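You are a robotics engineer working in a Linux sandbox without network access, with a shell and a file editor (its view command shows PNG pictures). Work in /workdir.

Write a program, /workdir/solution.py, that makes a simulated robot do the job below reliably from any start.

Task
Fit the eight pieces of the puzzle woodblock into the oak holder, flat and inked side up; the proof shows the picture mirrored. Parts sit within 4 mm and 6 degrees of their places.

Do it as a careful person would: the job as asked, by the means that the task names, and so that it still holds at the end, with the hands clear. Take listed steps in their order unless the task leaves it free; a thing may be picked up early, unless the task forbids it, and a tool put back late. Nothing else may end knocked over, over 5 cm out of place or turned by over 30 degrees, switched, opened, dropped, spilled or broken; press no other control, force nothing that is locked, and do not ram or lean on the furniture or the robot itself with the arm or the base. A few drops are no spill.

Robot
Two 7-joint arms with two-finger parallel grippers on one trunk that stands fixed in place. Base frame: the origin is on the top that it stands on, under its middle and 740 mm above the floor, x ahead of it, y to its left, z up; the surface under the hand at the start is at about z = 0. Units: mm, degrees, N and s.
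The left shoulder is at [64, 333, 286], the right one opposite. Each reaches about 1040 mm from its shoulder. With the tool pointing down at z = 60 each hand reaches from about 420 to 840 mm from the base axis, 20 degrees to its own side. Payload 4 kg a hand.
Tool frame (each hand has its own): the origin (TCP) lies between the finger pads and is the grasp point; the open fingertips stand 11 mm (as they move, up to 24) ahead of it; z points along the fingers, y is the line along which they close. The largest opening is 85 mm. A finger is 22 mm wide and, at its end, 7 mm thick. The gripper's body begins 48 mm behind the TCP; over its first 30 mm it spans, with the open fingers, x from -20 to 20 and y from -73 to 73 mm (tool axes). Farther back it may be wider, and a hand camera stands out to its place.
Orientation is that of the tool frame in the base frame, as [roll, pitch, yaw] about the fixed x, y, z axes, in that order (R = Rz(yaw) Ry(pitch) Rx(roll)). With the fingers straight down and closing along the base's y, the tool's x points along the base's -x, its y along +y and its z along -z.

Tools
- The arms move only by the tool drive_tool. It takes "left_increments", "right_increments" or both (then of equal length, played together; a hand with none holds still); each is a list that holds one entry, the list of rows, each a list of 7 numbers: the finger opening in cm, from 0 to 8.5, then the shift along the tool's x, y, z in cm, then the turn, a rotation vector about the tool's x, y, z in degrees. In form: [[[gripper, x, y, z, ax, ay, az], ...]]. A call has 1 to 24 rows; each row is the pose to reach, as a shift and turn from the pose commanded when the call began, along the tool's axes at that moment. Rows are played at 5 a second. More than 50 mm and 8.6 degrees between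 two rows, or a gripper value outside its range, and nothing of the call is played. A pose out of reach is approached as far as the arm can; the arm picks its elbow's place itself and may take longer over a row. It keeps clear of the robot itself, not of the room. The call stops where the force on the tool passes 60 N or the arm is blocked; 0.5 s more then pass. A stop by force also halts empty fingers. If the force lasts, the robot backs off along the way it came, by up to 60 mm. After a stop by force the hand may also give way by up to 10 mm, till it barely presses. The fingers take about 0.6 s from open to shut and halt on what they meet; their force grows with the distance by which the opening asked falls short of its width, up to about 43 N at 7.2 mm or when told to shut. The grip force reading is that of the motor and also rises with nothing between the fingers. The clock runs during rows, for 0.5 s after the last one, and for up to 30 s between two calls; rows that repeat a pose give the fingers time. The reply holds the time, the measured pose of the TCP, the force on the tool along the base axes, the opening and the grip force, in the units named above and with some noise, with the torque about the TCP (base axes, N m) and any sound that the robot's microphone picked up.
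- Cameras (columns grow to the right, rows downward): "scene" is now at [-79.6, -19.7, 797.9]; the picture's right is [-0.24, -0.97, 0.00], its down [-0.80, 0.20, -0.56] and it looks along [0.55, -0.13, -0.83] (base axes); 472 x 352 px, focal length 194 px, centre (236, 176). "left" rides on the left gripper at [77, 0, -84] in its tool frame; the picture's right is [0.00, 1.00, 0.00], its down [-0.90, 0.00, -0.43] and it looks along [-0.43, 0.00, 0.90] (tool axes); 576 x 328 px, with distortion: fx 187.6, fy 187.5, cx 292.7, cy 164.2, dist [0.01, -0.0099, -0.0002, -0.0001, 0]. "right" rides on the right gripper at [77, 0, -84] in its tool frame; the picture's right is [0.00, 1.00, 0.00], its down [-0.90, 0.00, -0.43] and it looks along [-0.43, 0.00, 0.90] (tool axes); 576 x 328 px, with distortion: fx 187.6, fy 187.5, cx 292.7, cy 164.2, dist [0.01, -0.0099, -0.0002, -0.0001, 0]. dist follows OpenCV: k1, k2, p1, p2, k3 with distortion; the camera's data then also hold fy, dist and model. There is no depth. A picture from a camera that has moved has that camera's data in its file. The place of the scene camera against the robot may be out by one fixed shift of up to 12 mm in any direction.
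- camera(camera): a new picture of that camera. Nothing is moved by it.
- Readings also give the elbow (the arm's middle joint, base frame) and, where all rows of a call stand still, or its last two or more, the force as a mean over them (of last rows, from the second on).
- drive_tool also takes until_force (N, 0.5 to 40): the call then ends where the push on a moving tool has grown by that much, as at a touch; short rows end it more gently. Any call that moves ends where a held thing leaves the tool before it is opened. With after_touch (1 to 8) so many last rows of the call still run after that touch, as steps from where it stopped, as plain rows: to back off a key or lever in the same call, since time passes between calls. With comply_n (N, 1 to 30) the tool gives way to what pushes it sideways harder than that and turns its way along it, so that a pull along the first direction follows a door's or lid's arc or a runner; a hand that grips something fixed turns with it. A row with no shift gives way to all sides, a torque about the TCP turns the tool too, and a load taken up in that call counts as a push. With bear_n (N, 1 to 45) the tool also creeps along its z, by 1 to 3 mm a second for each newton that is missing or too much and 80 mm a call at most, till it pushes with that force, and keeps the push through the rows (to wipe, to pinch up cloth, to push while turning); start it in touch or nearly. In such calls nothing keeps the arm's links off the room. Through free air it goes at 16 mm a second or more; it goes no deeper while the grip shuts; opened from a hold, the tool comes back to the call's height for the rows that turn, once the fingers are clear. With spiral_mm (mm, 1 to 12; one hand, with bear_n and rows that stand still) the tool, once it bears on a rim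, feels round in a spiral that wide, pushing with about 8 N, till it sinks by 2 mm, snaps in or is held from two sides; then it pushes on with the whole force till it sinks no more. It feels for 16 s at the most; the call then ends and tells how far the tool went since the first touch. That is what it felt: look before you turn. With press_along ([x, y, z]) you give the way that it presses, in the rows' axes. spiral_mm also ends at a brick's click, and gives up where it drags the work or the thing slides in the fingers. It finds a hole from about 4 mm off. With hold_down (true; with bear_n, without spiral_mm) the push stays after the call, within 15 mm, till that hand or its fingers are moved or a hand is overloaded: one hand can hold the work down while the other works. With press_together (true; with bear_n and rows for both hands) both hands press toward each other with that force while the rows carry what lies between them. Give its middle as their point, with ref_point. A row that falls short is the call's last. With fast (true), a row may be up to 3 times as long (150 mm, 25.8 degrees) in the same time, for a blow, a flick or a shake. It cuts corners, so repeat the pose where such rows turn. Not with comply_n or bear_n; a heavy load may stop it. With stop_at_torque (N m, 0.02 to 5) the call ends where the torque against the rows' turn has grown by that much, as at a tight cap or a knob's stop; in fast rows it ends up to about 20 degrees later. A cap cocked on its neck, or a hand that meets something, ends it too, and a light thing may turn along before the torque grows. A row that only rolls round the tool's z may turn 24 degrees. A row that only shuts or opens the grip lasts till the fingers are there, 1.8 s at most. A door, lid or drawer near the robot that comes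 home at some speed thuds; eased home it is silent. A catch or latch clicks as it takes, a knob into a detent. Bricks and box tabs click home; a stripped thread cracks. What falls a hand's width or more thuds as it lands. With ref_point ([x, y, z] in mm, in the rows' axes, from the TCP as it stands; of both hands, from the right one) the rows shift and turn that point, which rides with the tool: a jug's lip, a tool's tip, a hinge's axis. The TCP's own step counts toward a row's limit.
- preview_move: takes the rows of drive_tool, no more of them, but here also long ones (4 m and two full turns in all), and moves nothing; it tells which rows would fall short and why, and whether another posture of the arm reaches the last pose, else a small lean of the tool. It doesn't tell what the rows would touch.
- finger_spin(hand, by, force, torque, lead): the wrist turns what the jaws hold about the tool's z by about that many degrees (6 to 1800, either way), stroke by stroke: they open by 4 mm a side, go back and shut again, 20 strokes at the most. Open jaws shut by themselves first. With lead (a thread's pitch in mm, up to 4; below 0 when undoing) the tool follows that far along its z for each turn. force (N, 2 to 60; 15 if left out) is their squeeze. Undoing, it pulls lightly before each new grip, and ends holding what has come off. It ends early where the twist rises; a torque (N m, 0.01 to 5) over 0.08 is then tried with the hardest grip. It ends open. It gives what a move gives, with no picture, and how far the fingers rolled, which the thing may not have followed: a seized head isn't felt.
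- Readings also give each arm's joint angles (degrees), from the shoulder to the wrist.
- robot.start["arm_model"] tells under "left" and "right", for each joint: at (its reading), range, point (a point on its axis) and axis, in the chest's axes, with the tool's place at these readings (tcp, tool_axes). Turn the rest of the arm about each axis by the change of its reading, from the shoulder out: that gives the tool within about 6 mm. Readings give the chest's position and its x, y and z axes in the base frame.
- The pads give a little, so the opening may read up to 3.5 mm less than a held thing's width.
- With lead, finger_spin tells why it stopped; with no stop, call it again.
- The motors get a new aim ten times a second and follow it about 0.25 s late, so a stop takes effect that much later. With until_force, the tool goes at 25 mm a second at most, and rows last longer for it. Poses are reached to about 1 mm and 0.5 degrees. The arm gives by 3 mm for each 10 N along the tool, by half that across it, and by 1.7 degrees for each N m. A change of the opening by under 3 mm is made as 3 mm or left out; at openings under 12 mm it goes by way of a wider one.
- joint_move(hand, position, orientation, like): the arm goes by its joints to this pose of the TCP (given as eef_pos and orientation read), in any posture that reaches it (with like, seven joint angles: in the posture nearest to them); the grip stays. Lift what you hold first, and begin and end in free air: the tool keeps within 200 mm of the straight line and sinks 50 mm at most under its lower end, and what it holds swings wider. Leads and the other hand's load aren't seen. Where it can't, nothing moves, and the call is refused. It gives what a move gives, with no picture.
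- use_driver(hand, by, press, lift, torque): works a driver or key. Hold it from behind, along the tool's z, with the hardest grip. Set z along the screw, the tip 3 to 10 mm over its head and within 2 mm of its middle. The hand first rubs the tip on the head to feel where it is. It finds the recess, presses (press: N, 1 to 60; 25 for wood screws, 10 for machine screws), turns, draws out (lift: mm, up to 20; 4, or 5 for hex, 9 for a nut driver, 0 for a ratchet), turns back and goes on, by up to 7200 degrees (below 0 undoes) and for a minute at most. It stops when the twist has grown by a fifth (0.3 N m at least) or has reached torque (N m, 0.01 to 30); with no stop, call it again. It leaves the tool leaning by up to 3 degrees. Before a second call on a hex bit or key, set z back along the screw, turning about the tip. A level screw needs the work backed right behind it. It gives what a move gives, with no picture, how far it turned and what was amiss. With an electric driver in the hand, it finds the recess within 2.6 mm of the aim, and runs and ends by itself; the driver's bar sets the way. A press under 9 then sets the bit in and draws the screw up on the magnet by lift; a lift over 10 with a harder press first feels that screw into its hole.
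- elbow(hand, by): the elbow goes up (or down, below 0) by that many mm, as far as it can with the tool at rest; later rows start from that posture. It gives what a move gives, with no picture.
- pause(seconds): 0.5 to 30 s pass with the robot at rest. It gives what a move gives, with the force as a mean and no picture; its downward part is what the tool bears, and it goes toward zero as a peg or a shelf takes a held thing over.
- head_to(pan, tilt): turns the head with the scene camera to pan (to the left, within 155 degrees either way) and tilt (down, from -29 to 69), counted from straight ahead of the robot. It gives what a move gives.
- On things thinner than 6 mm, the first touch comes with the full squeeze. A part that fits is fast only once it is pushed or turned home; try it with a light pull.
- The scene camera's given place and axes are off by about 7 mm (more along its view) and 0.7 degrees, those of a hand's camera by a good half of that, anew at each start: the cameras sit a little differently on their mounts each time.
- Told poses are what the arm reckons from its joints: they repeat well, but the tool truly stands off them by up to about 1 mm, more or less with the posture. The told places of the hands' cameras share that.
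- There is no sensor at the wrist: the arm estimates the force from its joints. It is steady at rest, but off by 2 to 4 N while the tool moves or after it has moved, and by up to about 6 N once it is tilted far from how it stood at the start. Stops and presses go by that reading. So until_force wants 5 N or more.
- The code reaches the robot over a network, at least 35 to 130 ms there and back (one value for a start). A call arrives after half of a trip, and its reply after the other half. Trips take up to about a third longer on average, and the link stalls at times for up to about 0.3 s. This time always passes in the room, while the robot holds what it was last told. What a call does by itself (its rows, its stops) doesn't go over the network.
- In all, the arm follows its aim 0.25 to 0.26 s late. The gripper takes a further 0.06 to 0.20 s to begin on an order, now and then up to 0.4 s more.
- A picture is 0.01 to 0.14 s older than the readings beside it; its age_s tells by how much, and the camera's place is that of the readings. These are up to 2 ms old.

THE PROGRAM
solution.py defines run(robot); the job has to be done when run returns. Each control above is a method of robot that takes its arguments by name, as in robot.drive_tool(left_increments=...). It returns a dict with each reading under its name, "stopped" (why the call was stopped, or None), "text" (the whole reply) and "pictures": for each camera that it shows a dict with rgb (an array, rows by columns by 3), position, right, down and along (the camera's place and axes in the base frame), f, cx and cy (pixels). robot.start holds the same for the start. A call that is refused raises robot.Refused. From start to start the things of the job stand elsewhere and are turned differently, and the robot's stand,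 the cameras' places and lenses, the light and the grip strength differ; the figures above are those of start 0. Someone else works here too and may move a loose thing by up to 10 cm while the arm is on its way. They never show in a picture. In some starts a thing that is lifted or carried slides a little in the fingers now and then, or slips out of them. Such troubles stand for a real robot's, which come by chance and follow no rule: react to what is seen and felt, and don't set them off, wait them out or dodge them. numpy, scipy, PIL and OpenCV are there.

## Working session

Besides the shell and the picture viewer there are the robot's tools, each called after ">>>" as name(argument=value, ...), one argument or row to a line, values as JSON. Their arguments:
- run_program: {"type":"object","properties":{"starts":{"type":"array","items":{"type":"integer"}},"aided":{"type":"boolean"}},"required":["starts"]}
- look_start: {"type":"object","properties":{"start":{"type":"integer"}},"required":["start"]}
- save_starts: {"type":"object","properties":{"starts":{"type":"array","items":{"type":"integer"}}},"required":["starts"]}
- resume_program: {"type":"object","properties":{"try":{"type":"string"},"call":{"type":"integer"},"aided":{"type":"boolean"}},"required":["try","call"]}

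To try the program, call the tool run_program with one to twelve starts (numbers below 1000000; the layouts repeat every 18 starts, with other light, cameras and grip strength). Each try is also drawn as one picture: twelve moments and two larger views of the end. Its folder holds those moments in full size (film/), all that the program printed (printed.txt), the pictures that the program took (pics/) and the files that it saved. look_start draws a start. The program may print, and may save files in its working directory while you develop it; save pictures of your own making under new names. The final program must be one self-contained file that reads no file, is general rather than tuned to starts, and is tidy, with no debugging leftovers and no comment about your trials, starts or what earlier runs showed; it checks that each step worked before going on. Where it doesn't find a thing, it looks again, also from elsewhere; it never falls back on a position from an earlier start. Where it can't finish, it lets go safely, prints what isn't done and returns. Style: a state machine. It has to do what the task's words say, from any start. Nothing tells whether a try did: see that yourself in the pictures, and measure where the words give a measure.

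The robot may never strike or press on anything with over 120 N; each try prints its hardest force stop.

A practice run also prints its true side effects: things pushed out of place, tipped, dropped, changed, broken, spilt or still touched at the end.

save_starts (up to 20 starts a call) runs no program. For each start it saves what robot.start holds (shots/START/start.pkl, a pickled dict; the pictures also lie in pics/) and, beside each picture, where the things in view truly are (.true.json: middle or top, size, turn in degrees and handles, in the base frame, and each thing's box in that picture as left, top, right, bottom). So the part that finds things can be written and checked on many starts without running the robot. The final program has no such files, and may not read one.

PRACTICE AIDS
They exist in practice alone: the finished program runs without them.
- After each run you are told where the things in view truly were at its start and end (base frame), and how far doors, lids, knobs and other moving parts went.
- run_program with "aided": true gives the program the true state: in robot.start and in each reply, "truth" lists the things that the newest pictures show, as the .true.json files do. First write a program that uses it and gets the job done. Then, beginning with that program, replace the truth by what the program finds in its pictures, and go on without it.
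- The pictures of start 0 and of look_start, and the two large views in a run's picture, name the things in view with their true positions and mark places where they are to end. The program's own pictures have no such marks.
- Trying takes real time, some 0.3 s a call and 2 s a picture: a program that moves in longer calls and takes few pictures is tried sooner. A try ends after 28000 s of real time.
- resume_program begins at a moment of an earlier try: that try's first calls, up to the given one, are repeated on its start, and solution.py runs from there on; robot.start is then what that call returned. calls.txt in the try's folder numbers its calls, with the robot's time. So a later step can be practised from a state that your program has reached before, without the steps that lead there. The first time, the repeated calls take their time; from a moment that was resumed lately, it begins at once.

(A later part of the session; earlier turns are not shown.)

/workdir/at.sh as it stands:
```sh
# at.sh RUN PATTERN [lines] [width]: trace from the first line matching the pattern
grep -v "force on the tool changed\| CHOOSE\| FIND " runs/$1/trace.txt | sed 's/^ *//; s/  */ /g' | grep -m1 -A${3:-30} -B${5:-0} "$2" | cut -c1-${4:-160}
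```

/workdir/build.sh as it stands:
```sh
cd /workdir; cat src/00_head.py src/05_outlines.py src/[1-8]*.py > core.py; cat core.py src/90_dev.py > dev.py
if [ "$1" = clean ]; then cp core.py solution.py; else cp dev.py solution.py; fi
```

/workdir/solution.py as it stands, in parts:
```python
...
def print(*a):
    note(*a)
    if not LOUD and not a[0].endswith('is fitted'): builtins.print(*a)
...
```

```bash
cd /workdir && cat runs/031_start74/printed.txt; sh at.sh 031_start74 "orange" 60 170 | head -90
```

```text
CARRY orange: stopped in row 6 (left hand): the held thing left the tool; the commanded pose is now the measured one
PICK orange: the grip is not as wide as the piece
PICK orange: the grip is not as wide as the piece
RECOVER orange: stopped in row 3 (left hand): the held thing left the tool; the commanded pose is now the measured one
All eight pieces lie in the holder.
#128 observe yellow(267.1 511.8 26.3 yaw -165.8 tilt 11.6) orange(362.5 510.9 26.4 yaw 114.7 tilt 15.9)
#128 t=194 PICK yellow left
#128 best_grasp cost 1.2 left lean 0 roll 0 w 28.9 at [-9. 2.82] fits True twist -51
#130 observe yellow(266.9 512.6 25.1 yaw -165.5 tilt 12.9) orange(362.9 512.0 25.6 yaw 114.1 tilt 19.2)
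#132 feel left 0.0 z 41.0
#136 t=204 CARRY yellow left
#137 t=208 INSERT yellow left
#138 see_over_holder at [ 1.28 1.64 -0.09] entry [ 2.61 -9.43 -0.06] clear -0.69 of 2.95 bottom 44.2..44.8 inhand [ 1.6 -0.3 -0.3] [ 0.2 -0.9 -1.3]
#140 see_over_holder at [ 2.4 -9.92 -0.41] entry [ 2.49 -8.75 0.02] clear 3.25 of 2.96 bottom 35.2..35.5 inhand [ 1.6 -0.1 -0.3] [ 0.2 -1. -1.5]
#141 feel left 3.4 z 48.7
#142 see_over_holder at [ 2.16 -9.8 -0.3 ] entry [ 2.49 -8.92 0. ] clear 3.05 of 2.93 bottom 13.9..14.1 inhand [ 1.5 -0.1 -0.2] [ 0.2 -1.2 -1.4]
#145 t=218 VERIFY yellow left
#146 see_in_holder merit 0.99 [ 1.84 -9.91 -0.01] z 32.0..32.0 felt False holder (339.6 109.5 23.0 yaw -90.4 tilt 0.0)
#146 t=218 PRESS yellow left
#149 feel left 5.1 z 56.1
#155 t=232 VERIFY yellow left
#156 see_in_holder merit 0.98 [-0.33 0.64 0.08] z 32.0..32.0 felt True holder (339.5 109.6 23.0 yaw -90.4 tilt 0.0)
yellow is fitted
#156 t=232 PICK orange left
#156 best_grasp cost 1.6 left lean 0 roll 0 w 43.5 at [-0.23 0.66] fits True twist 72
#159 observe teal(475.7 414.5 27.0 yaw -78.1 tilt 0.0) orange(362.8 513.0 25.5 yaw 114.4 tilt 17.0)
#161 feel left 0.0 z 39.5
#165 t=244 CARRY orange left
#167 stop: stopped in row 6 (left hand): the held thing left the tool; the commanded pose is now the 
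CARRY orange: stopped in row 6 (left hand): the held thing left the tool; the commanded pose is now the measured one
#167 t=252 RECOVER orange left
#171 observe orange(358.8 106.0 29.6 yaw -67.3 tilt 3.4) green(325.2 304.2 27.0 yaw -41.9 tilt 0.0)
#171 t=256 PICK orange left
#171 best_grasp none
#174 feel left 0.0 z 45.3
PICK orange: the grip is not as wide as the piece
#175 t=264 RECOVER orange left
#179 observe orange(362.3 106.1 31.4 yaw -59.9 tilt 6.3) green(325.8 302.9 27.0 yaw -41.7 tilt 0.0)
#179 t=267 PICK orange left
#179 best_grasp none
#182 feel left 0.0 z 44.3
PICK orange: the grip is not as wide as the piece
#183 t=274 RECOVER orange left
#185 stop: stopped in row 3 (left hand): the held thing left the tool; the commanded pose is now the 
RECOVER orange: stopped in row 3 (left hand): the held thing left the tool; the commanded pose is now the measured one
#185 t=276 RECOVER orange left
#188 observe orange(352.7 105.9 32.0 yaw -79.6 tilt 0.0) green(325.5 303.2 27.0 yaw -41.6 tilt 0.0)
#188 t=279 PRESS orange left
#191 feel left 4.9 z 55.9
#196 t=291 VERIFY orange left
#197 see_in_holder merit 0.92 [0.65 0.36 0.3 ] z 32.0..32.0 felt True holder (339.7 110.2 23.0 yaw -90.3 tilt 0.0)
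orange is fitted
#197 t=291 PICK green left
#197 best_grasp cost 3.0 left lean 0 roll 0 w 45.2 at [-4. 4.55] fits True twist -37
#199 observe teal(475.0 417.0 27.0 yaw -78.3 tilt 0.0) green(324.4 303.2 27.0 yaw -41.8 tilt 0.0)
#201 feel left 0.0 z 42.4
#205 t=301 CARRY green left
#206 t=303 INSERT green left
#207 see_over_holder at [-0.39 -0.51 0.11] entry [ 2.87 -5.95 -0.05] clear 0.59 of 3.76 bottom 42.7..43.3 inhand [-0.2 -0.4 -0.2] [-0.1 -0.1 0.4]
#209 see_over_holder at [ 2.38 -5.67 0.19] entry [ 2.87 -5.96 -0.03] clear 3.35 of 3.75 bottom 35.1..35.5 inhand [-0.4 -0.6 -0.3] [-0.2 -0.2 0.4]
#210 feel left 4.2 z 53.8
#211 see_over_holder at [ 2.94 -5.5 0.08] entry [ 2.88 -5.88 -0.07] clear 3.48 of 3.81 bottom 19.3..19.6 inhand [-0.1 -0.3 -0.3] [-0.1 -0.3 0.3]
#214 t=312 VERIFY green left
#215 see_in_holder merit 0.98 [ 4.87 -6.8 -0.39] z 32.0..32.0 felt False holder (339.7 110.0 23.0 yaw -90.4 tilt 0.0)
#215 t=312 PRESS green left
#218 feel left 5.0 z 56.0
```

```bash
cd /workdir && cat src/90_dev.py; for d in runs/028* runs/031*; do echo "== $d"; grep -v "is fitted" $d/printed.txt | cut -c1-140; done
```

```text
# ---- development tail
import pickle, sys, traceback, io, base64
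np.set_printoptions(precision=2, suppress=True, linewidth=200)
import builtins
TRACE = []
def note(*a):
    TRACE.append(' '.join(map(str, a)))
    if LOUD: builtins.print(*a)
def print(*a):
    note(*a)
    if not LOUD and not a[0].endswith('is fitted'): builtins.print(*a)
LOUD = __name__ == 'dev'
def slim(r):
    r = dict(r)
    r['pictures'] = {c: {k: v for k, v in p.items() if k != 'rgb'} for c, p in (r.get('pictures') or {}).items()}
    return r
class Recorder:
    def __init__(s, robot):
        s.r, s.start, s.Refused, s.log, s.t, s.snaps = robot, robot.start, robot.Refused, [], 0, []
    def __getattr__(s, name):
        def call(**kw):
            try: r = getattr(s.r, name)(**kw)
            except s.Refused as e:
                s.log.append((name, kw, str(e))); raise
            s.log.append((name, kw, slim(r))); s.t = r.get('t', s.t)
            if r.get('stopped'): note('      #%d stop: %s' % (len(s.log), r['stopped'][:90]))
            return r
        return call
def trace(robot):
    g = globals()
    def spy(owner, name, show):
        f = owner[name] if isinstance(owner, dict) else getattr(owner, name)
        def w(*a, **k):
            r = f(*a, **k); m = show(r, *a, **k)
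            if m: note('      #%d' % len(robot.log), name, m)
            return r
        if isinstance(owner, dict): owner[name] = w
        else: setattr(owner, name, w)
    def P(p): return '(%.1f %.1f %.1f yaw %.1f tilt %.1f)' % (*p[:3, 3], yaw_of(p), tilt_of(p))
    g['P'] = P
    def state(name):
        f = getattr(Job, name)
        def w(self):
            note('#%d t=%.0f %s %s %s' % (len(robot.log), robot.t, name.upper(), self.colour, self.arm.name if self.arm else '')); robot.snaps.append((len(robot.log), name, freeze(self))); return f(self)
        setattr(Job, name, w)
    for st in State:
        if st is not State.DONE: state(st.name.lower())
    spy(g, 'best_fit', lambda r, v, sh, gs, d, re, *a, **k: '%s n%d r%d merit %.2f %s' % (sh.colour, len(gs), re[0], r[0], P(r[1].pose) if r[1] else '') if r[0] < .8 and len(gs) and re[0] else None)
    spy(g, 'observe', lambda r, v, w: ' '.join(c + P(w.loose[c].pose) for c in r) or '-')
    spy(Job, 'calibrate', lambda r, j: '%s %s %s holder %s' % (j.arm.name, j.arm.lens.pose[:3, 3], turn_of(j.arm.lens.pose), P(j.work.holder.pose)))
    spy(Job, 'best_grasp', lambda r, j, b, may_set_aside=True, **k: may_set_aside and (r and 'cost %.1f %s lean %d roll %d w %.1f at %s fits %s twist %.0f' % (r[0], r[1].name, r[2].lean, r[2].roll, r[2].width, r[2].tool[:2, 3], r[3], r[1].posture(b.pose @ r[2].tool).twist) or 'none'))
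    def over(b, j):
        p = j.work.pocket(j.shape); e = p.entry(); z = b.rim()[:, 2] - 18; at = j.work.in_holder(b)
        d = j.grasp.tool @ j.in_hand
        return 'at %s entry %s clear %.2f of %.2f bottom %.1f..%.1f inhand %s %s' % (at - p.home, e - p.home, p.clearance(at), p.clearance(e), z.min(), z.max(), d[:3, 3].round(1), turn_of(d).round(1))
    spy(Job, 'see_over_holder', over)
    spy(Job, 'see_in_holder', lambda r, j, v: 'none' if (b := r[1]) is None else 'merit %.2f ' % r[0] + '%s z %.1f..%.1f felt %s holder %s' % (j.work.in_holder(b) - (*b.shape.home, 0), b.rim()[:, 2].min(), b.rim()[:, 2].max(), j.felt_flat, P(j.work.holder.pose)))
    spy(g, 'examine', lambda r, v, w: ' '.join('%s %.2f %s' % (c[:3], s, (w.in_holder(w.fitted[c]) - (*PIECES[c].home, 0)).round(1)) for c, s in r.items()))
    spy(g, 'fit_tumbled', lambda b, *a: 'none' if b is None else '%s x %s z %s low %.1f' % (b.place, b.pose[:3, 0], b.pose[:3, 2], b.lowest()))
    spy(Job, 'take_anyhow', lambda r, j, b, gs: '%s of %d %s' % (r, len(gs), r and 'cost %.1f w %.1f opening %.1f' % (j.grasp.cost, j.grasp.width, j.arm.opening)))
    spy(g, 'bare_patches', lambda r, *a: r and str(r))
    spy(Arm, 'feel', lambda r, a, *k, **kk: 'left %.1f z %.1f' % (r, a.pose[2, 3]))
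KINDS = dict(Arm=Arm, Lens=Lens, Body=Body, Workplace=Workplace, Proof=Proof, Board=Board, Grasp=Grasp)
def freeze(job):
    class Pk(pickle.Pickler):
        def persistent_id(s, o):
            if isinstance(o, Recorder): return ('robot', 0)
            if isinstance(o, Shape): return ('shape', o.colour)
            if isinstance(o, Grasp) and o.exit < 20: return ('grasp', next((c, i) for c, gs in GRASPS.items() for i, x in enumerate(gs) if x is o))
            if isinstance(o, type) and o in KINDS.values(): return ('kind', o.__name__)
        def reducer_override(s, o):
            return (type(o).__new__, (type(o),), o.__dict__) if type(o) in KINDS.values() else NotImplemented
    b = io.BytesIO(); Pk(b).dump(job.__dict__); return b.getvalue()
def thaw(data, robot):
    class Un(pickle.Unpickler):
        def persistent_load(s, p):
            k, v = p
            return robot if k == 'robot' else KINDS[v] if k == 'kind' else GRASPS[v[0]][v[1]] if k == 'grasp' else PIECES.get(v, HOLDER)
    job = Job.__new__(Job); job.__dict__.update(Un(io.BytesIO(data)).load()); return job
RESUME = None
def run(robot):
    rec = Recorder(robot); trace(rec)
    try:
        if RESUME:
            job = thaw(base64.b64decode(RESUME[1]), rec)
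            for k, v in RESUME[2].items(): job.__dict__.setdefault(k, v)
            Job.survey = lambda j: State[RESUME[0].upper()]
            if 'experiment' in globals(): experiment(job)
            else: job.run()
        else: Job(rec).run()
    except Exception: traceback.print_exc(file=sys.stdout)
    finally:
        if type(robot).__name__ != 'Fake': open('trace.txt', 'w').write('\n'.join(TRACE) + '\n'); pickle.dump((slim(robot.start), rec.log, rec.snaps), open('log.pkl', 'wb'))
== runs/028_start54
PICK blue: stopped in row 6 (right hand): the held thing left the tool; the commanded pose is now the measured one
PICK pink: stopped in row 6 (right hand): the held thing left the tool; the commanded pose is now the measured one
All eight pieces lie in the holder.
== runs/028_start63
All eight pieces lie in the holder.
== runs/028_start64
CARRY red: stopped in row 8 (right hand): the held thing left the tool; the commanded pose is now the measured one
PICK red: stopped in row 6 (right hand): the held thing left the tool; the commanded pose is now the measured one
CARRY pink: stopped in row 23 (left hand): the held thing left the tool; the commanded pose is now the measured one
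VERIFY green: the piece is not seated
VERIFY green: the piece is not seated
CARRY teal: stopped in row 11 (left hand): the held thing left the tool; the commanded pose is now the measured one
yellow is out of place
All eight pieces lie in the holder.
== runs/028_start65
All eight pieces lie in the holder.
== runs/028_start66
All eight pieces lie in the holder.
== runs/028_start67
All eight pieces lie in the holder.
== runs/028_start68
PICK blue: stopped in row 5 (left hand): the held thing left the tool; the commanded pose is now the measured one
PICK blue: stopped in row 6 (left hand): the held thing left the tool; the commanded pose is now the measured one
All eight pieces lie in the holder.
== runs/028_start69
PICK yellow: the piece has moved
All eight pieces lie in the holder.
== runs/028_start70
All eight pieces lie in the holder.
== runs/028_start71
All eight pieces lie in the holder.
== runs/031_start72
All eight pieces lie in the holder.
== runs/031_start73
All eight pieces lie in the holder.
== runs/031_start74
CARRY orange: stopped in row 6 (left hand): the held thing left the tool; the commanded pose is now the measured one
PICK orange: the grip is not as wide as the piece
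PICK orange: the grip is not as wide as the piece
RECOVER orange: stopped in row 3 (left hand): the held thing left the tool; the commanded pose is now the measured one
All eight pieces lie in the holder.
== runs/031_start75
CARRY green: stopped in row 3 (left hand): the held thing left the tool; the commanded pose is now the measured one
PICK green: stopped in row 6 (left hand): the held thing left the tool; the commanded pose is now the measured one
SET_ASIDE purple: the right arm fell short
All eight pieces lie in the holder.
== runs/031_start76
All eight pieces lie in the holder.
== runs/031_start77
PICK orange: the right arm fell short
RECOVER orange: the right arm fell short
PICK orange: the right arm fell short
All eight pieces lie in the holder.
== runs/031_start78
CARRY red: stopped in row 9 (left hand): the held thing left the tool; the commanded pose is now the measured one
CARRY green: stopped in row 9 (left hand): the held thing left the tool; the commanded pose is now the measured one
All eight pieces lie in the holder.
== runs/031_start79
All eight pieces lie in the holder.
== runs/031_start80
PICK red: the piece has moved
All eight pieces lie in the holder.
```

```bash
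cd /workdir && sh build.sh clean && wc -l solution.py && awk 'length>120' solution.py | wc -l && grep -n -i -E "open\(|pickle|truth|trace|debug|TODO|imwrite|start [0-9]" solution.py; tail -5 solution.py; OMP_NUM_THREADS=1 python -c "
import time; t=time.time()
import solution; print('import ok', time.time()-t)"; md5sum solution.py; cp solution.py v/clean_a.py
```

```text
1949 solution.py
0
        return State.DONE


def run(robot):
    Job(robot).run()
import ok 0.9222936630249023
4ffddcfd70399c8d635eed931f4089e7  solution.py
```

>>> run_program(
  starts=[81,82,83,84,85,86,87,88,89,90,91,92],
)

```text
start 81: the program ran to its end; ended at 386 s after 278 calls; force stops 0; side effects: none; picture: runs/032_start81/film.png
truly, at the start (base frame, mm): orange woodblock piece middle [425.0, 611.0, 15.0], turned -50.0 degrees; yellow woodblock piece middle [366.0, 399.0, 18.0], turned -124.0 degrees; pink woodblock piece middle [375.0, 32.0, 18.0], turned -39.0 degrees; green woodblock piece middle [315.0, 529.0, 18.0], turned -92.0 degrees; purple woodblock piece middle [480.0, -115.0, 18.0], turned 158.0 degrees; teal woodblock piece middle [461.0, 384.0, 18.0], turned 94.0 degrees; blue woodblock piece middle [228.0, -73.0, 18.0], turned -15.0 degrees; red woodblock piece middle [368.0, -98.0, 18.0], turned -164.0 degrees; woodblock proof middle [600.0, 110.0, 120.0], turned -90.0 degrees; oak block holder middle [340.0, 210.0, 16.0], turned -90.0 degrees; woodblock work board middle [360.0, 210.0, 5.0], turned -90.0 degrees
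truly, at the end (base frame, mm): orange woodblock piece middle [363.0, 206.0, 23.0], turned -90.0 degrees; yellow woodblock piece middle [382.0, 259.0, 23.0], turned -90.0 degrees; pink woodblock piece middle [379.0, 171.0, 23.0], turned -90.0 degrees; green woodblock piece middle [356.0, 254.0, 23.0], turned -89.0 degrees; purple woodblock piece middle [350.0, 163.0, 23.0], turned -90.0 degrees; teal woodblock piece middle [315.0, 210.0, 23.0], turned -90.0 degrees; blue woodblock piece middle [292.0, 178.0, 23.0], turned -90.0 degrees; red woodblock piece middle [295.0, 255.0, 23.0], turned -90.0 degrees
truly, parts that move: titanium white pail handle turns from -126 (shut) to 126 (open) degrees: 126 at the start, 126 to 126 on the way, 126 at the end
red is fitted
blue is fitted
pink is fitted
yellow is fitted
orange is fitted
green is fitted
purple is fitted
teal is fitted
All eight pieces lie in the holder.

start 82: the program ran to its end; ended at 462 s after 312 calls; force stops 0; side effects: none; picture: runs/032_start82/film.png
truly, at the start (base frame, mm): orange woodblock piece middle [416.0, 102.0, 18.0], turned 169.0 degrees; yellow woodblock piece middle [250.0, 252.0, 18.0], turned -146.0 degrees; pink woodblock piece middle [394.0, -142.0, 18.0], turned 81.0 degrees; green woodblock piece middle [226.0, 389.0, 18.0], turned -37.0 degrees; purple woodblock piece middle [277.0, -316.0, 18.0], turned -35.0 degrees; teal woodblock piece middle [352.0, 448.0, 18.0], turned 92.0 degrees; blue woodblock piece middle [181.0, -180.0, 18.0], turned 157.0 degrees; red woodblock piece middle [463.0, -280.0, 15.0], turned -16.0 degrees; woodblock proof middle [550.0, -40.0, 120.0], turned -90.0 degrees; woodblock work board middle [310.0, 60.0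, 5.0], turned -90.0 degrees; oak block holder middle [290.0, 60.0, 16.0], turned -90.0 degrees
truly, at the end (base frame, mm): orange woodblock piece middle [313.0, 56.0, 23.0], turned -90.0 degrees; yellow woodblock piece middle [332.0, 108.0, 23.0], turned -90.0 degrees; pink woodblock piece middle [329.0, 21.0, 23.0], turned -90.0 degrees; green woodblock piece middle [305.0, 103.0, 23.0], turned -88.0 degrees; purple woodblock piece middle [300.0, 13.0, 23.0], turned -89.0 degrees; teal woodblock piece middle [265.0, 60.0, 23.0], turned -90.0 degrees; blue woodblock piece middle [242.0, 28.0, 23.0], turned -89.0 degrees; red woodblock piece middle [245.0, 105.0, 23.0], turned -90.0 degrees; paint pail lid middle [728.0, 557.0, 171.0], turned 12.0 degrees; paint jar lid middle [638.0, 831.0, 160.0], turned 24.0 degrees; titanium white pail handle middle [739.0, 507.0, 105.0], turned to 126.0 degrees (shut -126.0, open 126.0); paint jar middle [638.0, 831.0, 125.0], turned 24.0 degrees; paint pail middle [728.0, 557.0, 88.0], turned 12.0 degrees
truly, parts that move: titanium white pail handle turns from -126 (shut) to 126 (open) degrees: 126 at the start, 126 to 126 on the way, 126 at the end
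red is fitted
blue is fitted
pink is fitted
yellow is fitted
orange is fitted
green is fitted
purple is fitted
teal is fitted
All eight pieces lie in the holder.

start 83: the program ran to its end; ended at 374 s after 287 calls; force stops 0; side effects: none; picture: runs/032_start83/film.png
truly, at the start (base frame, mm): orange woodblock piece middle [251.0, -13.0, 18.0], turned -169.0 degrees; yellow woodblock piece middle [289.0, -214.0, 18.0], turned 134.0 degrees; pink woodblock piece middle [641.0, -407.0, 18.0], turned -37.0 degrees; green woodblock piece middle [149.0, -91.0, 18.0], turned 161.0 degrees; purple woodblock piece middle [798.0, -498.0, 18.0], turned 43.0 degrees; teal woodblock piece middle [404.0, -99.0, 18.0], turned 49.0 degrees; blue woodblock piece middle [585.0, -628.0, 17.0], turned 15.0 degrees; red woodblock piece middle [502.0, -504.0, 18.0], turned -8.0 degrees; oak block holder middle [445.0, -318.0, 16.0], turned -45.0 degrees; paint pail lid middle [404.0, 343.0, 171.0], turned 57.0 degrees; woodblock work board middle [460.0, -304.0, 5.0], turned -45.0 degrees; titanium white pail handle middle [447.0, 315.0, 105.0], turned to 126.0 degrees (shut -126.0, open 126.0); woodblock proof middle [700.0, -205.0, 120.0], turned -45.0 degrees
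truly, at the end (base frame, mm): orange woodblock piece middle [465.0, -305.0, 23.0], turned -45.0 degrees; yellow woodblock piece middle [441.0, -254.0, 23.0], turned -45.0 degrees; pink woodblock piece middle [501.0, -319.0, 23.0], turned -45.0 degrees; green woodblock piece middle [427.0, -276.0, 23.0], turned -45.0 degrees; purple woodblock piece middle [486.0, -344.0, 23.0], turned -46.0 degrees; teal woodblock piece middle [428.0, -336.0, 23.0], turned -45.0 degrees; blue woodblock piece middle [434.0, -375.0, 23.0], turned -45.0 degrees; red woodblock piece middle [382.0, -318.0, 23.0], turned -45.0 degrees; paint jar lid middle [250.0, 530.0, 160.0], turned 69.0 degrees; paint jar middle [250.0, 530.0, 125.0], turned 69.0 degrees; paint jar lid middle [349.0, 592.0, 77.0], turned 60.0 degrees; paint pail lid middle [404.0, 343.0, 171.0], turned 57.0 degrees; paint jar lid middle [251.0, 530.0, 77.0], turned 60.0 degrees; paint jar middle [349.0, 592.0, 42.0], turned 60.0 degrees; paint jar lid middle [146.0, 473.0, 160.0], turned 69.0 degrees; paint jar middle [251.0, 530.0, 42.0], turned 60.0 degrees
truly, parts that move: titanium white pail handle turns from -126 (shut) to 126 (open) degrees: 126 at the start, 126 to 126 on the way, 126 at the end
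red is fitted
blue is fitted
pink is fitted
yellow is fitted
orange is fitted
green is fitted
purple is fitted
blue is fitted
teal is fitted
All eight pieces lie in the holder.

start 84: the program ran to its end; ended at 754 s after 456 calls; force stops 0; side effects: none; picture: runs/032_start84/film.png
truly, at the start (base frame, mm): orange woodblock piece middle [352.0, 571.0, 18.0], turned -97.0 degrees; yellow woodblock piece middle [250.0, 422.0, 18.0], turned 155.0 degrees; pink woodblock piece middle [338.0, -5.0, 18.0], turned -127.0 degrees; green woodblock piece middle [180.0, 557.0, 18.0], turned 49.0 degrees; purple woodblock piece middle [242.0, -84.0, 18.0], turned 73.0 degrees; teal woodblock piece middle [371.0, 410.0, 18.0], turned 80.0 degrees; blue woodblock piece middle [156.0, 46.0, 18.0], turned -14.0 degrees; red woodblock piece middle [161.0, -94.0, 18.0], turned -68.0 degrees; woodblock proof middle [500.0, 110.0, 120.0], turned -90.0 degrees; paint pail lid middle [678.0, 707.0, 171.0], turned 12.0 degrees; titanium white pail handle middle [688.0, 657.0, 105.0], turned to 126.0 degrees (shut -126.0, open 126.0); oak block holder middle [240.0, 210.0, 16.0], turned -90.0 degrees; woodblock work board middle [260.0, 210.0, 5.0], turned -90.0 degrees; paint pail middle [678.0, 707.0, 88.0], turned 12.0 degrees; painted card cut-out middle [735.0, 518.0, 6.0], turned 104.0 degrees; painted card cut-out middle [745.0, 524.0, 5.0], turned 101.0 degrees
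truly, at the end (base frame, mm): orange woodblock piece middle [263.0, 205.0, 23.0], turned -89.0 degrees; yellow woodblock piece middle [282.0, 258.0, 23.0], turned -90.0 degrees; pink woodblock piece middle [279.0, 171.0, 23.0], turned -90.0 degrees; green woodblock piece middle [256.0, 253.0, 23.0], turned -89.0 degrees; purple woodblock piece middle [250.0, 163.0, 23.0], turned -89.0 degrees; teal woodblock piece middle [216.0, 210.0, 23.0], turned -90.0 degrees; blue woodblock piece middle [192.0, 178.0, 23.0], turned -90.0 degrees; red woodblock piece middle [195.0, 255.0, 23.0], turned -90.0 degrees; paint pail lid middle [678.0, 707.0, 171.0], turned 12.0 degrees; titanium white pail handle middle [688.0, 657.0, 105.0], turned to 126.0 degrees (shut -126.0, open 126.0); paint pail middle [678.0, 707.0, 88.0], turned 12.0 degrees
truly, parts that move: titanium white pail handle turns from -126 (shut) to 126 (open) degrees: 126 at the start, 126 to 126 on the way, 126 at the end
red is fitted
blue is fitted
PICK pink: stopped in row 6 (right hand): the held thing left the tool; the commanded pose is now the measured one
pink is fitted
yellow is fitted
orange is fitted
green is fitted
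purple is fitted
CARRY teal: stopped in row 6 (left hand): the held thing left the tool; the commanded pose is now the measured one
teal is fitted
All eight pieces lie in the holder.

start 85: the program ran to its end; ended at 438 s after 314 calls; force stops 0; side effects: none; picture: runs/032_start85/film.png
truly, at the start (base frame, mm): orange woodblock piece middle [296.0, 518.0, 14.0], turned 116.0 degrees; yellow woodblock piece middle [241.0, 332.0, 18.0], turned -118.0 degrees; pink woodblock piece middle [181.0, -108.0, 18.0], turned 0.0 degrees; green woodblock piece middle [171.0, 503.0, 18.0], turned 158.0 degrees; purple woodblock piece middle [234.0, -262.0, 18.0], turned 163.0 degrees; teal woodblock piece middle [359.0, 359.0, 18.0], turned -90.0 degrees; blue woodblock piece middle [136.0, -45.0, 18.0], turned -7.0 degrees; red woodblock piece middle [382.0, -238.0, 18.0], turned 178.0 degrees; woodblock proof middle [500.0, 10.0, 120.0], turned -90.0 degrees; oak block holder middle [240.0, 110.0, 16.0], turned -90.0 degrees; woodblock work board middle [260.0, 110.0, 5.0], turned -90.0 degrees; paint pail lid middle [678.0, 607.0, 171.0], turned 12.0 degrees; titanium white pail handle middle [689.0, 557.0, 105.0], turned to 126.0 degrees (shut -126.0, open 126.0); painted card cut-out middle [735.0, 418.0, 6.0], turned 104.0 degrees; steel ruler middle [762.0, 308.0, 3.0], turned 89.0 degrees; painted card cut-out middle [745.0, 424.0, 5.0], turned 101.0 degrees
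truly, at the end (base frame, mm): orange woodblock piece middle [263.0, 106.0, 23.0], turned -89.0 degrees; yellow woodblock piece middle [282.0, 158.0, 23.0], turned -90.0 degrees; pink woodblock piece middle [279.0, 71.0, 23.0], turned -90.0 degrees; green woodblock piece middle [257.0, 153.0, 23.0], turned -89.0 degrees; purple woodblock piece middle [250.0, 63.0, 23.0], turned -90.0 degrees; teal woodblock piece middle [216.0, 110.0, 23.0], turned -90.0 degrees; blue woodblock piece middle [192.0, 78.0, 23.0], turned -90.0 degrees; red woodblock piece middle [195.0, 155.0, 23.0], turned -90.0 degrees; paint pail lid middle [678.0, 607.0, 171.0], turned 12.0 degrees; titanium white pail handle middle [689.0, 557.0, 105.0], turned to 126.0 degrees (shut -126.0, open 126.0); paint pail middle [678.0, 607.0, 88.0], turned 12.0 degrees; paint jar lid middle [588.0, 881.0, 160.0], turned 24.0 degrees; paint jar middle [588.0, 881.0, 125.0], turned 24.0 degrees
truly, parts that move: titanium white pail handle turns from -126 (shut) to 126 (open) degrees: 126 at the start, 126 to 126 on the way, 126 at the end
red is fitted
blue is fitted
pink is fitted
yellow is fitted
orange is fitted
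green is fitted
CARRY purple: stopped in row 5 (left hand): the held thing left the tool; the commanded pose is now the measured one
purple is fitted
teal is fitted
All eight pieces lie in the holder.

start 86: the program ran to its end; ended at 573 s after 406 calls; force stops 0; side effects: none; picture: runs/032_start86/film.png
truly, at the start (base frame, mm): yellow woodblock piece middle [316.0, 299.0, 18.0], turned -124.0 degrees; pink woodblock piece middle [388.0, -91.0, 18.0], turned -86.0 degrees; green woodblock piece middle [233.0, 410.0, 18.0], turned -112.0 degrees; purple woodblock piece middle [356.0, -265.0, 18.0], turned -87.0 degrees; teal woodblock piece middle [349.0, 486.0, 18.0], turned -84.0 degrees; blue woodblock piece middle [185.0, -178.0, 18.0], turned 104.0 degrees; red woodblock piece middle [461.0, -262.0, 15.0], turned 71.0 degrees; woodblock proof middle [550.0, 10.0, 120.0], turned -90.0 degrees; woodblock work board middle [310.0, 110.0, 5.0], turned -90.0 degrees; oak block holder middle [290.0, 110.0, 16.0], turned -90.0 degrees; titanium white pail handle middle [739.0, 557.0, 105.0], turned to 126.0 degrees (shut -126.0, open 126.0); painted card cut-out middle [785.0, 418.0, 6.0], turned 104.0 degrees; steel ruler middle [812.0, 308.0, 3.0], turned 89.0 degrees; paint pail lid middle [728.0, 607.0, 171.0], turned 12.0 degrees; painted card cut-out middle [795.0, 424.0, 5.0], turned 101.0 degrees; painted card cut-out middle [790.0, 428.0, 4.0], turned 93.0 degrees
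truly, at the end (base frame, mm): orange woodblock piece middle [313.0, 105.0, 23.0], turned -90.0 degrees; yellow woodblock piece middle [332.0, 158.0, 23.0], turned -90.0 degrees; pink woodblock piece middle [329.0, 71.0, 23.0], turned -90.0 degrees; green woodblock piece middle [306.0, 153.0, 23.0], turned -89.0 degrees; purple woodblock piece middle [300.0, 64.0, 23.0], turned -89.0 degrees; teal woodblock piece middle [265.0, 110.0, 23.0], turned -90.0 degrees; blue woodblock piece middle [242.0, 78.0, 23.0], turned -90.0 degrees; red woodblock piece middle [245.0, 155.0, 23.0], turned -90.0 degrees; paint pail lid middle [728.0, 607.0, 171.0], turned 12.0 degrees; titanium white pail handle middle [739.0, 557.0, 105.0], turned to 126.0 degrees (shut -126.0, open 126.0); paint pail middle [728.0, 607.0, 88.0], turned 12.0 degrees; paint jar lid middle [638.0, 881.0, 160.0], turned 24.0 degrees
truly, parts that move: titanium white pail handle turns from -126 (shut) to 126 (open) degrees: 126 at the start, 126 to 126 on the way, 126 at the end
red is fitted
blue is fitted
pink is fitted
CARRY yellow: stopped in row 5 (left hand): the held thing left the tool; the commanded pose is now the measured one
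yellow is fitted
CARRY orange: stopped in row 3 (left hand): the held thing left the tool; the commanded pose is now the measured one
CARRY orange: stopped in row 8 (left hand): the held thing left the tool; the commanded pose is now the measured one
orange is fitted
green is fitted
purple is fitted
purple is fitted
purple is fitted
blue is fitted
red is fitted
blue is fitted
red is fitted
teal is fitted
All eight pieces lie in the holder.

start 87: the program ran to its end; ended at 475 s after 328 calls; force stops 0; side effects: none; picture: runs/032_start87/film.png
truly, at the start (base frame, mm): orange woodblock piece middle [335.0, 670.0, 9.0], turned 9.0 degrees; yellow woodblock piece middle [317.0, 375.0, 18.0], turned 159.0 degrees; pink woodblock piece middle [415.0, 9.0, 18.0], turned -82.0 degrees; green woodblock piece middle [290.0, 537.0, 18.0], turned 159.0 degrees; purple woodblock piece middle [425.0, -194.0, 16.0], turned 107.0 degrees; teal woodblock piece middle [459.0, 459.0, 18.0], turned -90.0 degrees; blue woodblock piece middle [243.0, -56.0, 18.0], turned 53.0 degrees; red woodblock piece middle [428.0, -89.0, 18.0], turned 6.0 degrees; woodblock proof middle [600.0, 110.0, 120.0], turned -90.0 degrees; oak block holder middle [340.0, 210.0, 16.0], turned -90.0 degrees; woodblock work board middle [360.0, 210.0, 5.0], turned -90.0 degrees
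truly, at the end (base frame, mm): orange woodblock piece middle [363.0, 205.0, 23.0], turned -89.0 degrees; yellow woodblock piece middle [382.0, 258.0, 23.0], turned -90.0 degrees; pink woodblock piece middle [379.0, 171.0, 23.0], turned -90.0 degrees; green woodblock piece middle [356.0, 254.0, 23.0], turned -89.0 degrees; purple woodblock piece middle [350.0, 164.0, 23.0], turned -89.0 degrees; teal woodblock piece middle [315.0, 210.0, 23.0], turned -90.0 degrees; blue woodblock piece middle [292.0, 178.0, 23.0], turned -90.0 degrees; red woodblock piece middle [295.0, 255.0, 23.0], turned -90.0 degrees
truly, parts that move: titanium white pail handle turns from -126 (shut) to 126 (open) degrees: 126 at the start, 126 to 126 on the way, 126 at the end
red is fitted
blue is fitted
pink is fitted
yellow is fitted
orange is fitted
green is fitted
purple is fitted
red is fitted
red is fitted
blue is fitted
blue is fitted
teal is fitted
All eight pieces lie in the holder.

start 88: the program ran to its end; ended at 480 s after 341 calls; force stops 0; side effects: none; picture: runs/032_start88/film.png
truly, at the start (base frame, mm): orange woodblock piece middle [283.0, 270.0, 18.0], turned -37.0 degrees; yellow woodblock piece middle [172.0, 304.0, 18.0], turned -157.0 degrees; pink woodblock piece middle [211.0, -97.0, 18.0], turned 18.0 degrees; green woodblock piece middle [208.0, 480.0, 18.0], turned 4.0 degrees; purple woodblock piece middle [275.0, -276.0, 18.0], turned -143.0 degrees; teal woodblock piece middle [323.0, 424.0, 18.0], turned -93.0 degrees; blue woodblock piece middle [113.0, -233.0, 17.0], turned 5.0 degrees; red woodblock piece middle [411.0, -245.0, 14.0], turned -45.0 degrees; woodblock proof middle [500.0, 10.0, 120.0], turned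 -90.0 degrees; woodblock work board middle [260.0, 110.0, 5.0], turned -90.0 degrees; oak block holder middle [240.0, 110.0, 16.0], turned -90.0 degrees
truly, at the end (base frame, mm): orange woodblock piece middle [263.0, 106.0, 23.0], turned -88.0 degrees; yellow woodblock piece middle [282.0, 158.0, 23.0], turned -90.0 degrees; pink woodblock piece middle [279.0, 71.0, 23.0], turned -90.0 degrees; green woodblock piece middle [256.0, 153.0, 23.0], turned -89.0 degrees; purple woodblock piece middle [250.0, 63.0, 23.0], turned -90.0 degrees; teal woodblock piece middle [216.0, 110.0, 23.0], turned -90.0 degrees; blue woodblock piece middle [192.0, 78.0, 23.0], turned -90.0 degrees; red woodblock piece middle [195.0, 155.0, 23.0], turned -90.0 degrees; paint pail lid middle [678.0, 607.0, 171.0], turned 12.0 degrees; titanium white pail handle middle [688.0, 557.0, 105.0], turned to 126.0 degrees (shut -126.0, open 126.0); paint pail middle [678.0, 607.0, 88.0], turned 12.0 degrees; paint jar lid middle [588.0, 881.0, 160.0], turned 24.0 degrees; paint jar middle [588.0, 881.0, 125.0], turned 24.0 degrees
truly, parts that move: titanium white pail handle turns from -126 (shut) to 126 (open) degrees: 126 at the start, 126 to 126 on the way, 126 at the end
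CARRY red: stopped in row 9 (right hand): the held thing left the tool; the commanded pose is now the measured one
red is fitted
blue is fitted
pink is fitted
yellow is fitted
orange is fitted
green is fitted
CARRY purple: stopped in row 10 (left hand): the held thing left the tool; the commanded pose is now the measured one
purple is fitted
teal is fitted
All eight pieces lie in the holder.

start 89: the program ran to its end; ended at 374 s after 285 calls; force stops 0; side effects: none; picture: runs/032_start89/film.png
truly, at the start (base frame, mm): orange woodblock piece middle [269.0, -23.0, 18.0], turned 71.0 degrees; yellow woodblock piece middle [270.0, -233.0, 18.0], turned -105.0 degrees; pink woodblock piece middle [626.0, -369.0, 18.0], turned -137.0 degrees; green woodblock piece middle [174.0, -86.0, 18.0], turned 110.0 degrees; purple woodblock piece middle [616.0, -606.0, 18.0], turned 90.0 degrees; teal woodblock piece middle [338.0, -73.0, 18.0], turned -135.0 degrees; blue woodblock piece middle [512.0, -512.0, 18.0], turned 155.0 degrees; red woodblock piece middle [737.0, -570.0, 20.0], turned 105.0 degrees; oak block holder middle [445.0, -318.0, 16.0], turned -45.0 degrees; woodblock work board middle [460.0, -304.0, 5.0], turned -45.0 degrees; woodblock proof middle [700.0, -205.0, 120.0], turned -45.0 degrees; steel ruler middle [675.0, 191.0, 3.0], turned 134.0 degrees; titanium white pail handle middle [447.0, 315.0, 105.0], turned to 126.0 degrees (shut -126.0, open 126.0); painted card cut-out middle [578.0, 249.0, 6.0], turned 149.0 degrees; paint pail lid middle [404.0, 343.0, 171.0], turned 57.0 degrees; painted card cut-out middle [580.0, 261.0, 5.0], turned 146.0 degrees
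truly, at the end (base frame, mm): orange woodblock piece middle [465.0, -306.0, 23.0], turned -45.0 degrees; yellow woodblock piece middle [441.0, -254.0, 23.0], turned -45.0 degrees; pink woodblock piece middle [501.0, -319.0, 23.0], turned -45.0 degrees; green woodblock piece middle [427.0, -276.0, 23.0], turned -44.0 degrees; purple woodblock piece middle [486.0, -344.0, 23.0], turned -45.0 degrees; teal woodblock piece middle [428.0, -335.0, 23.0], turned -45.0 degrees; blue woodblock piece middle [434.0, -375.0, 23.0], turned -45.0 degrees; red woodblock piece middle [382.0, -318.0, 23.0], turned -45.0 degrees; paint jar lid middle [250.0, 530.0, 160.0], turned 69.0 degrees; paint jar middle [250.0, 530.0, 125.0], turned 69.0 degrees; paint pail lid middle [404.0, 343.0, 171.0], turned 57.0 degrees; paint jar lid middle [251.0, 530.0, 77.0], turned 60.0 degrees; paint jar lid middle [146.0, 473.0, 160.0], turned 69.0 degrees; paint jar middle [251.0, 530.0, 42.0], turned 60.0 degrees; paint jar middle [146.0, 473.0, 125.0], turned 69.0 degrees; titanium white pail handle middle [447.0, 315.0, 105.0], turned to 126.0 degrees (shut -126.0, open 126.0)
truly, parts that move: titanium white pail handle turns from -126 (shut) to 126 (open) degrees: 126 at the start, 126 to 126 on the way, 126 at the end
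red is fitted
blue is fitted
pink is fitted
yellow is fitted
orange is fitted
green is fitted
purple is fitted
teal is fitted
pink is out of place
pink is fitted
All eight pieces lie in the holder.

start 90: the program ran to its end; ended at 397 s after 295 calls; force stops 0; side effects: none; picture: runs/032_start90/film.png
truly, at the start (base frame, mm): orange woodblock piece middle [261.0, 15.0, 9.0], turned 14.0 degrees; yellow woodblock piece middle [351.0, -79.0, 18.0], turned 115.0 degrees; pink woodblock piece middle [702.0, -367.0, 18.0], turned 62.0 degrees; green woodblock piece middle [264.0, -146.0, 18.0], turned -67.0 degrees; purple woodblock piece middle [634.0, -554.0, 18.0], turned 77.0 degrees; teal woodblock piece middle [424.0, -58.0, 18.0], turned -45.0 degrees; blue woodblock piece middle [554.0, -507.0, 18.0], turned 42.0 degrees; red woodblock piece middle [780.0, -538.0, 18.0], turned -124.0 degrees; oak block holder middle [516.0, -318.0, 16.0], turned -45.0 degrees; woodblock work board middle [530.0, -304.0, 5.0], turned -45.0 degrees; woodblock proof middle [771.0, -205.0, 120.0], turned -45.0 degrees; paint pail lid middle [474.0, 343.0, 171.0], turned 57.0 degrees; titanium white pail handle middle [517.0, 315.0, 105.0], turned to 126.0 degrees (shut -126.0, open 126.0)
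truly, at the end (base frame, mm): orange woodblock piece middle [536.0, -305.0, 23.0], turned -45.0 degrees; yellow woodblock piece middle [512.0, -255.0, 23.0], turned -45.0 degrees; pink woodblock piece middle [571.0, -319.0, 23.0], turned -45.0 degrees; green woodblock piece middle [497.0, -276.0, 23.0], turned -45.0 degrees; purple woodblock piece middle [557.0, -344.0, 23.0], turned -45.0 degrees; teal woodblock piece middle [499.0, -336.0, 23.0], turned -45.0 degrees; blue woodblock piece middle [505.0, -375.0, 23.0], turned -45.0 degrees; red woodblock piece middle [453.0, -318.0, 23.0], turned -45.0 degrees; paint jar lid middle [321.0, 530.0, 160.0], turned 69.0 degrees; paint jar middle [321.0, 530.0, 125.0], turned 69.0 degrees; paint jar lid middle [217.0, 473.0, 160.0], turned 69.0 degrees; paint jar lid middle [322.0, 530.0, 77.0], turned 60.0 degrees; paint pail lid middle [474.0, 343.0, 171.0], turned 57.0 degrees; paint jar middle [217.0, 473.0, 125.0], turned 69.0 degrees; paint jar middle [322.0, 530.0, 42.0], turned 60.0 degrees; paint jar lid middle [218.0, 472.0, 77.0], turned 60.0 degrees
truly, parts that move: titanium white pail handle turns from -126 (shut) to 126 (open) degrees: 126 at the start, 126 to 126 on the way, 126 at the end
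red is fitted
blue is fitted
pink is fitted
yellow is fitted
CARRY orange: stopped in row 4 (right hand): the held thing left the tool; the commanded pose is now the measured one
orange is fitted
green is fitted
PICK purple: stopped in row 5 (right hand): the held thing left the tool; the commanded pose is now the measured one
purple is fitted
teal is fitted
All eight pieces lie in the holder.

start 91: the program ran to its end; ended at 428 s after 313 calls; force stops 0; side effects: none; picture: runs/032_start91/film.png
truly, at the start (base frame, mm): orange woodblock piece middle [363.0, 418.0, 14.0], turned 179.0 degrees; yellow woodblock piece middle [366.0, 199.0, 18.0], turned -124.0 degrees; pink woodblock piece middle [456.0, -203.0, 18.0], turned -89.0 degrees; green woodblock piece middle [274.0, 223.0, 18.0], turned -79.0 degrees; purple woodblock piece middle [439.0, -294.0, 18.0], turned -11.0 degrees; teal woodblock piece middle [459.0, 259.0, 18.0], turned -90.0 degrees; blue woodblock piece middle [269.0, -318.0, 18.0], turned -89.0 degrees; red woodblock piece middle [467.0, -389.0, 17.0], turned -69.0 degrees; oak block holder middle [340.0, 10.0, 16.0], turned -90.0 degrees; woodblock work board middle [360.0, 10.0, 5.0], turned -90.0 degrees; woodblock proof middle [600.0, -90.0, 120.0], turned -90.0 degrees
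truly, at the end (base frame, mm): orange woodblock piece middle [363.0, 5.0, 23.0], turned -90.0 degrees; yellow woodblock piece middle [382.0, 58.0, 23.0], turned -90.0 degrees; pink woodblock piece middle [379.0, -29.0, 23.0], turned -90.0 degrees; green woodblock piece middle [356.0, 54.0, 23.0], turned -89.0 degrees; purple woodblock piece middle [350.0, -37.0, 23.0], turned -89.0 degrees; teal woodblock piece middle [316.0, 10.0, 23.0], turned -90.0 degrees; blue woodblock piece middle [292.0, -22.0, 23.0], turned -89.0 degrees; red woodblock piece middle [295.0, 55.0, 23.0], turned -90.0 degrees; paint jar lid middle [688.0, 781.0, 160.0], turned 24.0 degrees; paint pail lid middle [778.0, 507.0, 171.0], turned 12.0 degrees; paint jar middle [688.0, 781.0, 125.0], turned 24.0 degrees
truly, parts that move: titanium white pail handle turns from -126 (shut) to 126 (open) degrees: 126 at the start, 126 to 126 on the way, 126 at the end
red is fitted
blue is fitted
pink is fitted
yellow is fitted
orange is fitted
green is fitted
purple is fitted
blue is fitted
teal is fitted
All eight pieces lie in the holder.

start 92: the program ran to its end; ended at 453 s after 343 calls; force stops 0; side effects: none; picture: runs/032_start92/film.png
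truly, at the start (base frame, mm): orange woodblock piece middle [363.0, 510.0, 16.0], turned 116.0 degrees; yellow woodblock piece middle [264.0, 516.0, 15.0], turned -165.0 degrees; pink woodblock piece middle [415.0, -92.0, 18.0], turned -82.0 degrees; green woodblock piece middle [335.0, 301.0, 18.0], turned -41.0 degrees; purple woodblock piece middle [491.0, -242.0, 18.0], turned -118.0 degrees; teal woodblock piece middle [469.0, 426.0, 18.0], turned -78.0 degrees; blue woodblock piece middle [366.0, -282.0, 18.0], turned 152.0 degrees; red woodblock piece middle [255.0, -96.0, 18.0], turned 21.0 degrees; oak block holder middle [340.0, 110.0, 16.0], turned -90.0 degrees; woodblock work board middle [360.0, 110.0, 5.0], turned -90.0 degrees; woodblock proof middle [600.0, 10.0, 120.0], turned -90.0 degrees
truly, at the end (base frame, mm): orange woodblock piece middle [363.0, 105.0, 23.0], turned -89.0 degrees; yellow woodblock piece middle [382.0, 158.0, 23.0], turned -90.0 degrees; pink woodblock piece middle [379.0, 71.0, 23.0], turned -90.0 degrees; green woodblock piece middle [357.0, 153.0, 23.0], turned -89.0 degrees; purple woodblock piece middle [350.0, 63.0, 23.0], turned -90.0 degrees; teal woodblock piece middle [316.0, 110.0, 23.0], turned -90.0 degrees; blue woodblock piece middle [292.0, 78.0, 23.0], turned -90.0 degrees; red woodblock piece middle [295.0, 155.0, 23.0], turned -90.0 degrees; paint pail lid middle [778.0, 607.0, 171.0], turned 12.0 degrees
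truly, parts that move: titanium white pail handle turns from -126 (shut) to 126 (open) degrees: 126 at the start, 126 to 126 on the way, 126 at the end
red is fitted
blue is fitted
PICK pink: stopped in row 6 (left hand): the held thing left the tool; the commanded pose is now the measured one
pink is fitted
yellow is fitted
orange is fitted
green is fitted
purple is fitted
purple is fitted
blue is fitted
red is fitted
blue is fitted
red is fitted
teal is fitted
All eight pieces lie in the holder.
```

View /workdir/runs/032_start89/film.png

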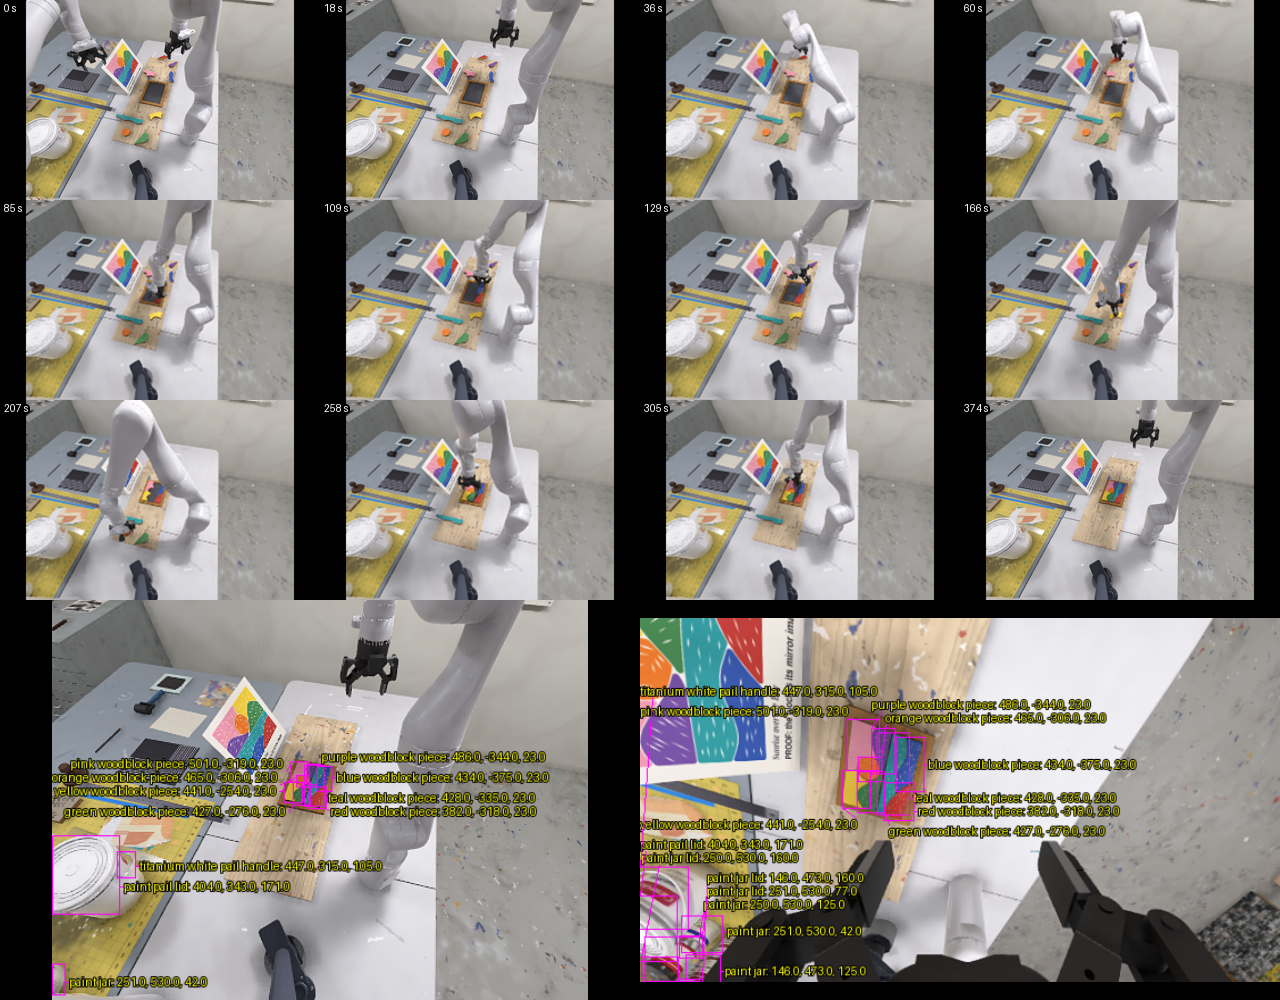

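```bash
cd /workdir && ls runs/032_start89 runs/032_start89/film; tail -32 runs/032_start89/calls.txt | cut -c1-170; ls runs/032_start89/pics | tail -12; ls shots | head -30
```

```text
runs/032_start89:
calls.txt
film
film.png
pics
printed.txt
solution.py

runs/032_start89/film:
00_0s.png
01_18s.png
02_36s.png
03_60s.png
04_85s.png
05_109s.png
06_129s.png
07_166s.png
08_207s.png
09_258s.png
10_305s.png
11_374s.png
254 335.7 s drive_tool
255 335.8 s camera
256 337.5 s drive_tool
257 338.7 s drive_tool
258 340.6 s drive_tool
259 341.8 s drive_tool
260 342.7 s drive_tool
261 344.1 s drive_tool
262 345.6 s drive_tool
263 345.7 s camera
264 347.0 s drive_tool
265 347.1 s camera
266 350.4 s drive_tool
267 350.4 s camera
268 351.8 s drive_tool
269 351.8 s camera
270 353.6 s drive_tool
271 354.7 s drive_tool
272 357.0 s drive_tool
273 358.1 s drive_tool
274 359.1 s drive_tool
275 360.2 s drive_tool
276 361.4 s drive_tool
277 362.5 s drive_tool
278 364.1 s drive_tool
279 364.1 s camera
280 365.8 s drive_tool
281 365.9 s camera
282 369.0 s drive_tool
283 369.0 s camera
284 371.7 s drive_tool
285 373.7 s joint_move
303_right.json
303_right.png
305_right.json
305_right.png
307_right.json
307_right.png
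318_right.json
318_right.png
320_right.json
320_right.png
322_right.json
322_right.png
0
1
10
1008
1009
1016
1018
1019
1025
1026
1027
1034
1036
1037
1043
1044
1052
1055
1061
1062
1070
1080
1088
11
12
13
14
15
16
17
```

```bash
cd /workdir && ls runs/032_start89/pics/*.png | tail -8 && python - <<'E'
import cv2, numpy as np, glob
fs=sorted(glob.glob('runs/032_start89/pics/*_right.png'))[-7:]
print(fs)
ims=[cv2.imread(f) for f in fs[1:]]
for im,f in zip(ims,fs[1:]): cv2.putText(im,f[-13:-10],(5,20),0,0.7,(0,255,255),2)
cv2.imwrite('v/a.png',np.vstack([np.hstack(ims[i:i+2]) for i in (0,2,4)]))
E
```

```text
runs/032_start89/pics/292_right.png
runs/032_start89/pics/301_right.png
runs/032_start89/pics/303_right.png
runs/032_start89/pics/305_right.png
runs/032_start89/pics/307_right.png
runs/032_start89/pics/318_right.png
runs/032_start89/pics/320_right.png
runs/032_start89/pics/322_right.png
['runs/032_start89/pics/301_right.png', 'runs/032_start89/pics/303_right.png', 'runs/032_start89/pics/305_right.png', 'runs/032_start89/pics/307_right.png', 'runs/032_start89/pics/318_right.png', 'runs/032_start89/pics/320_right.png', 'runs/032_start89/pics/322_right.png']
```

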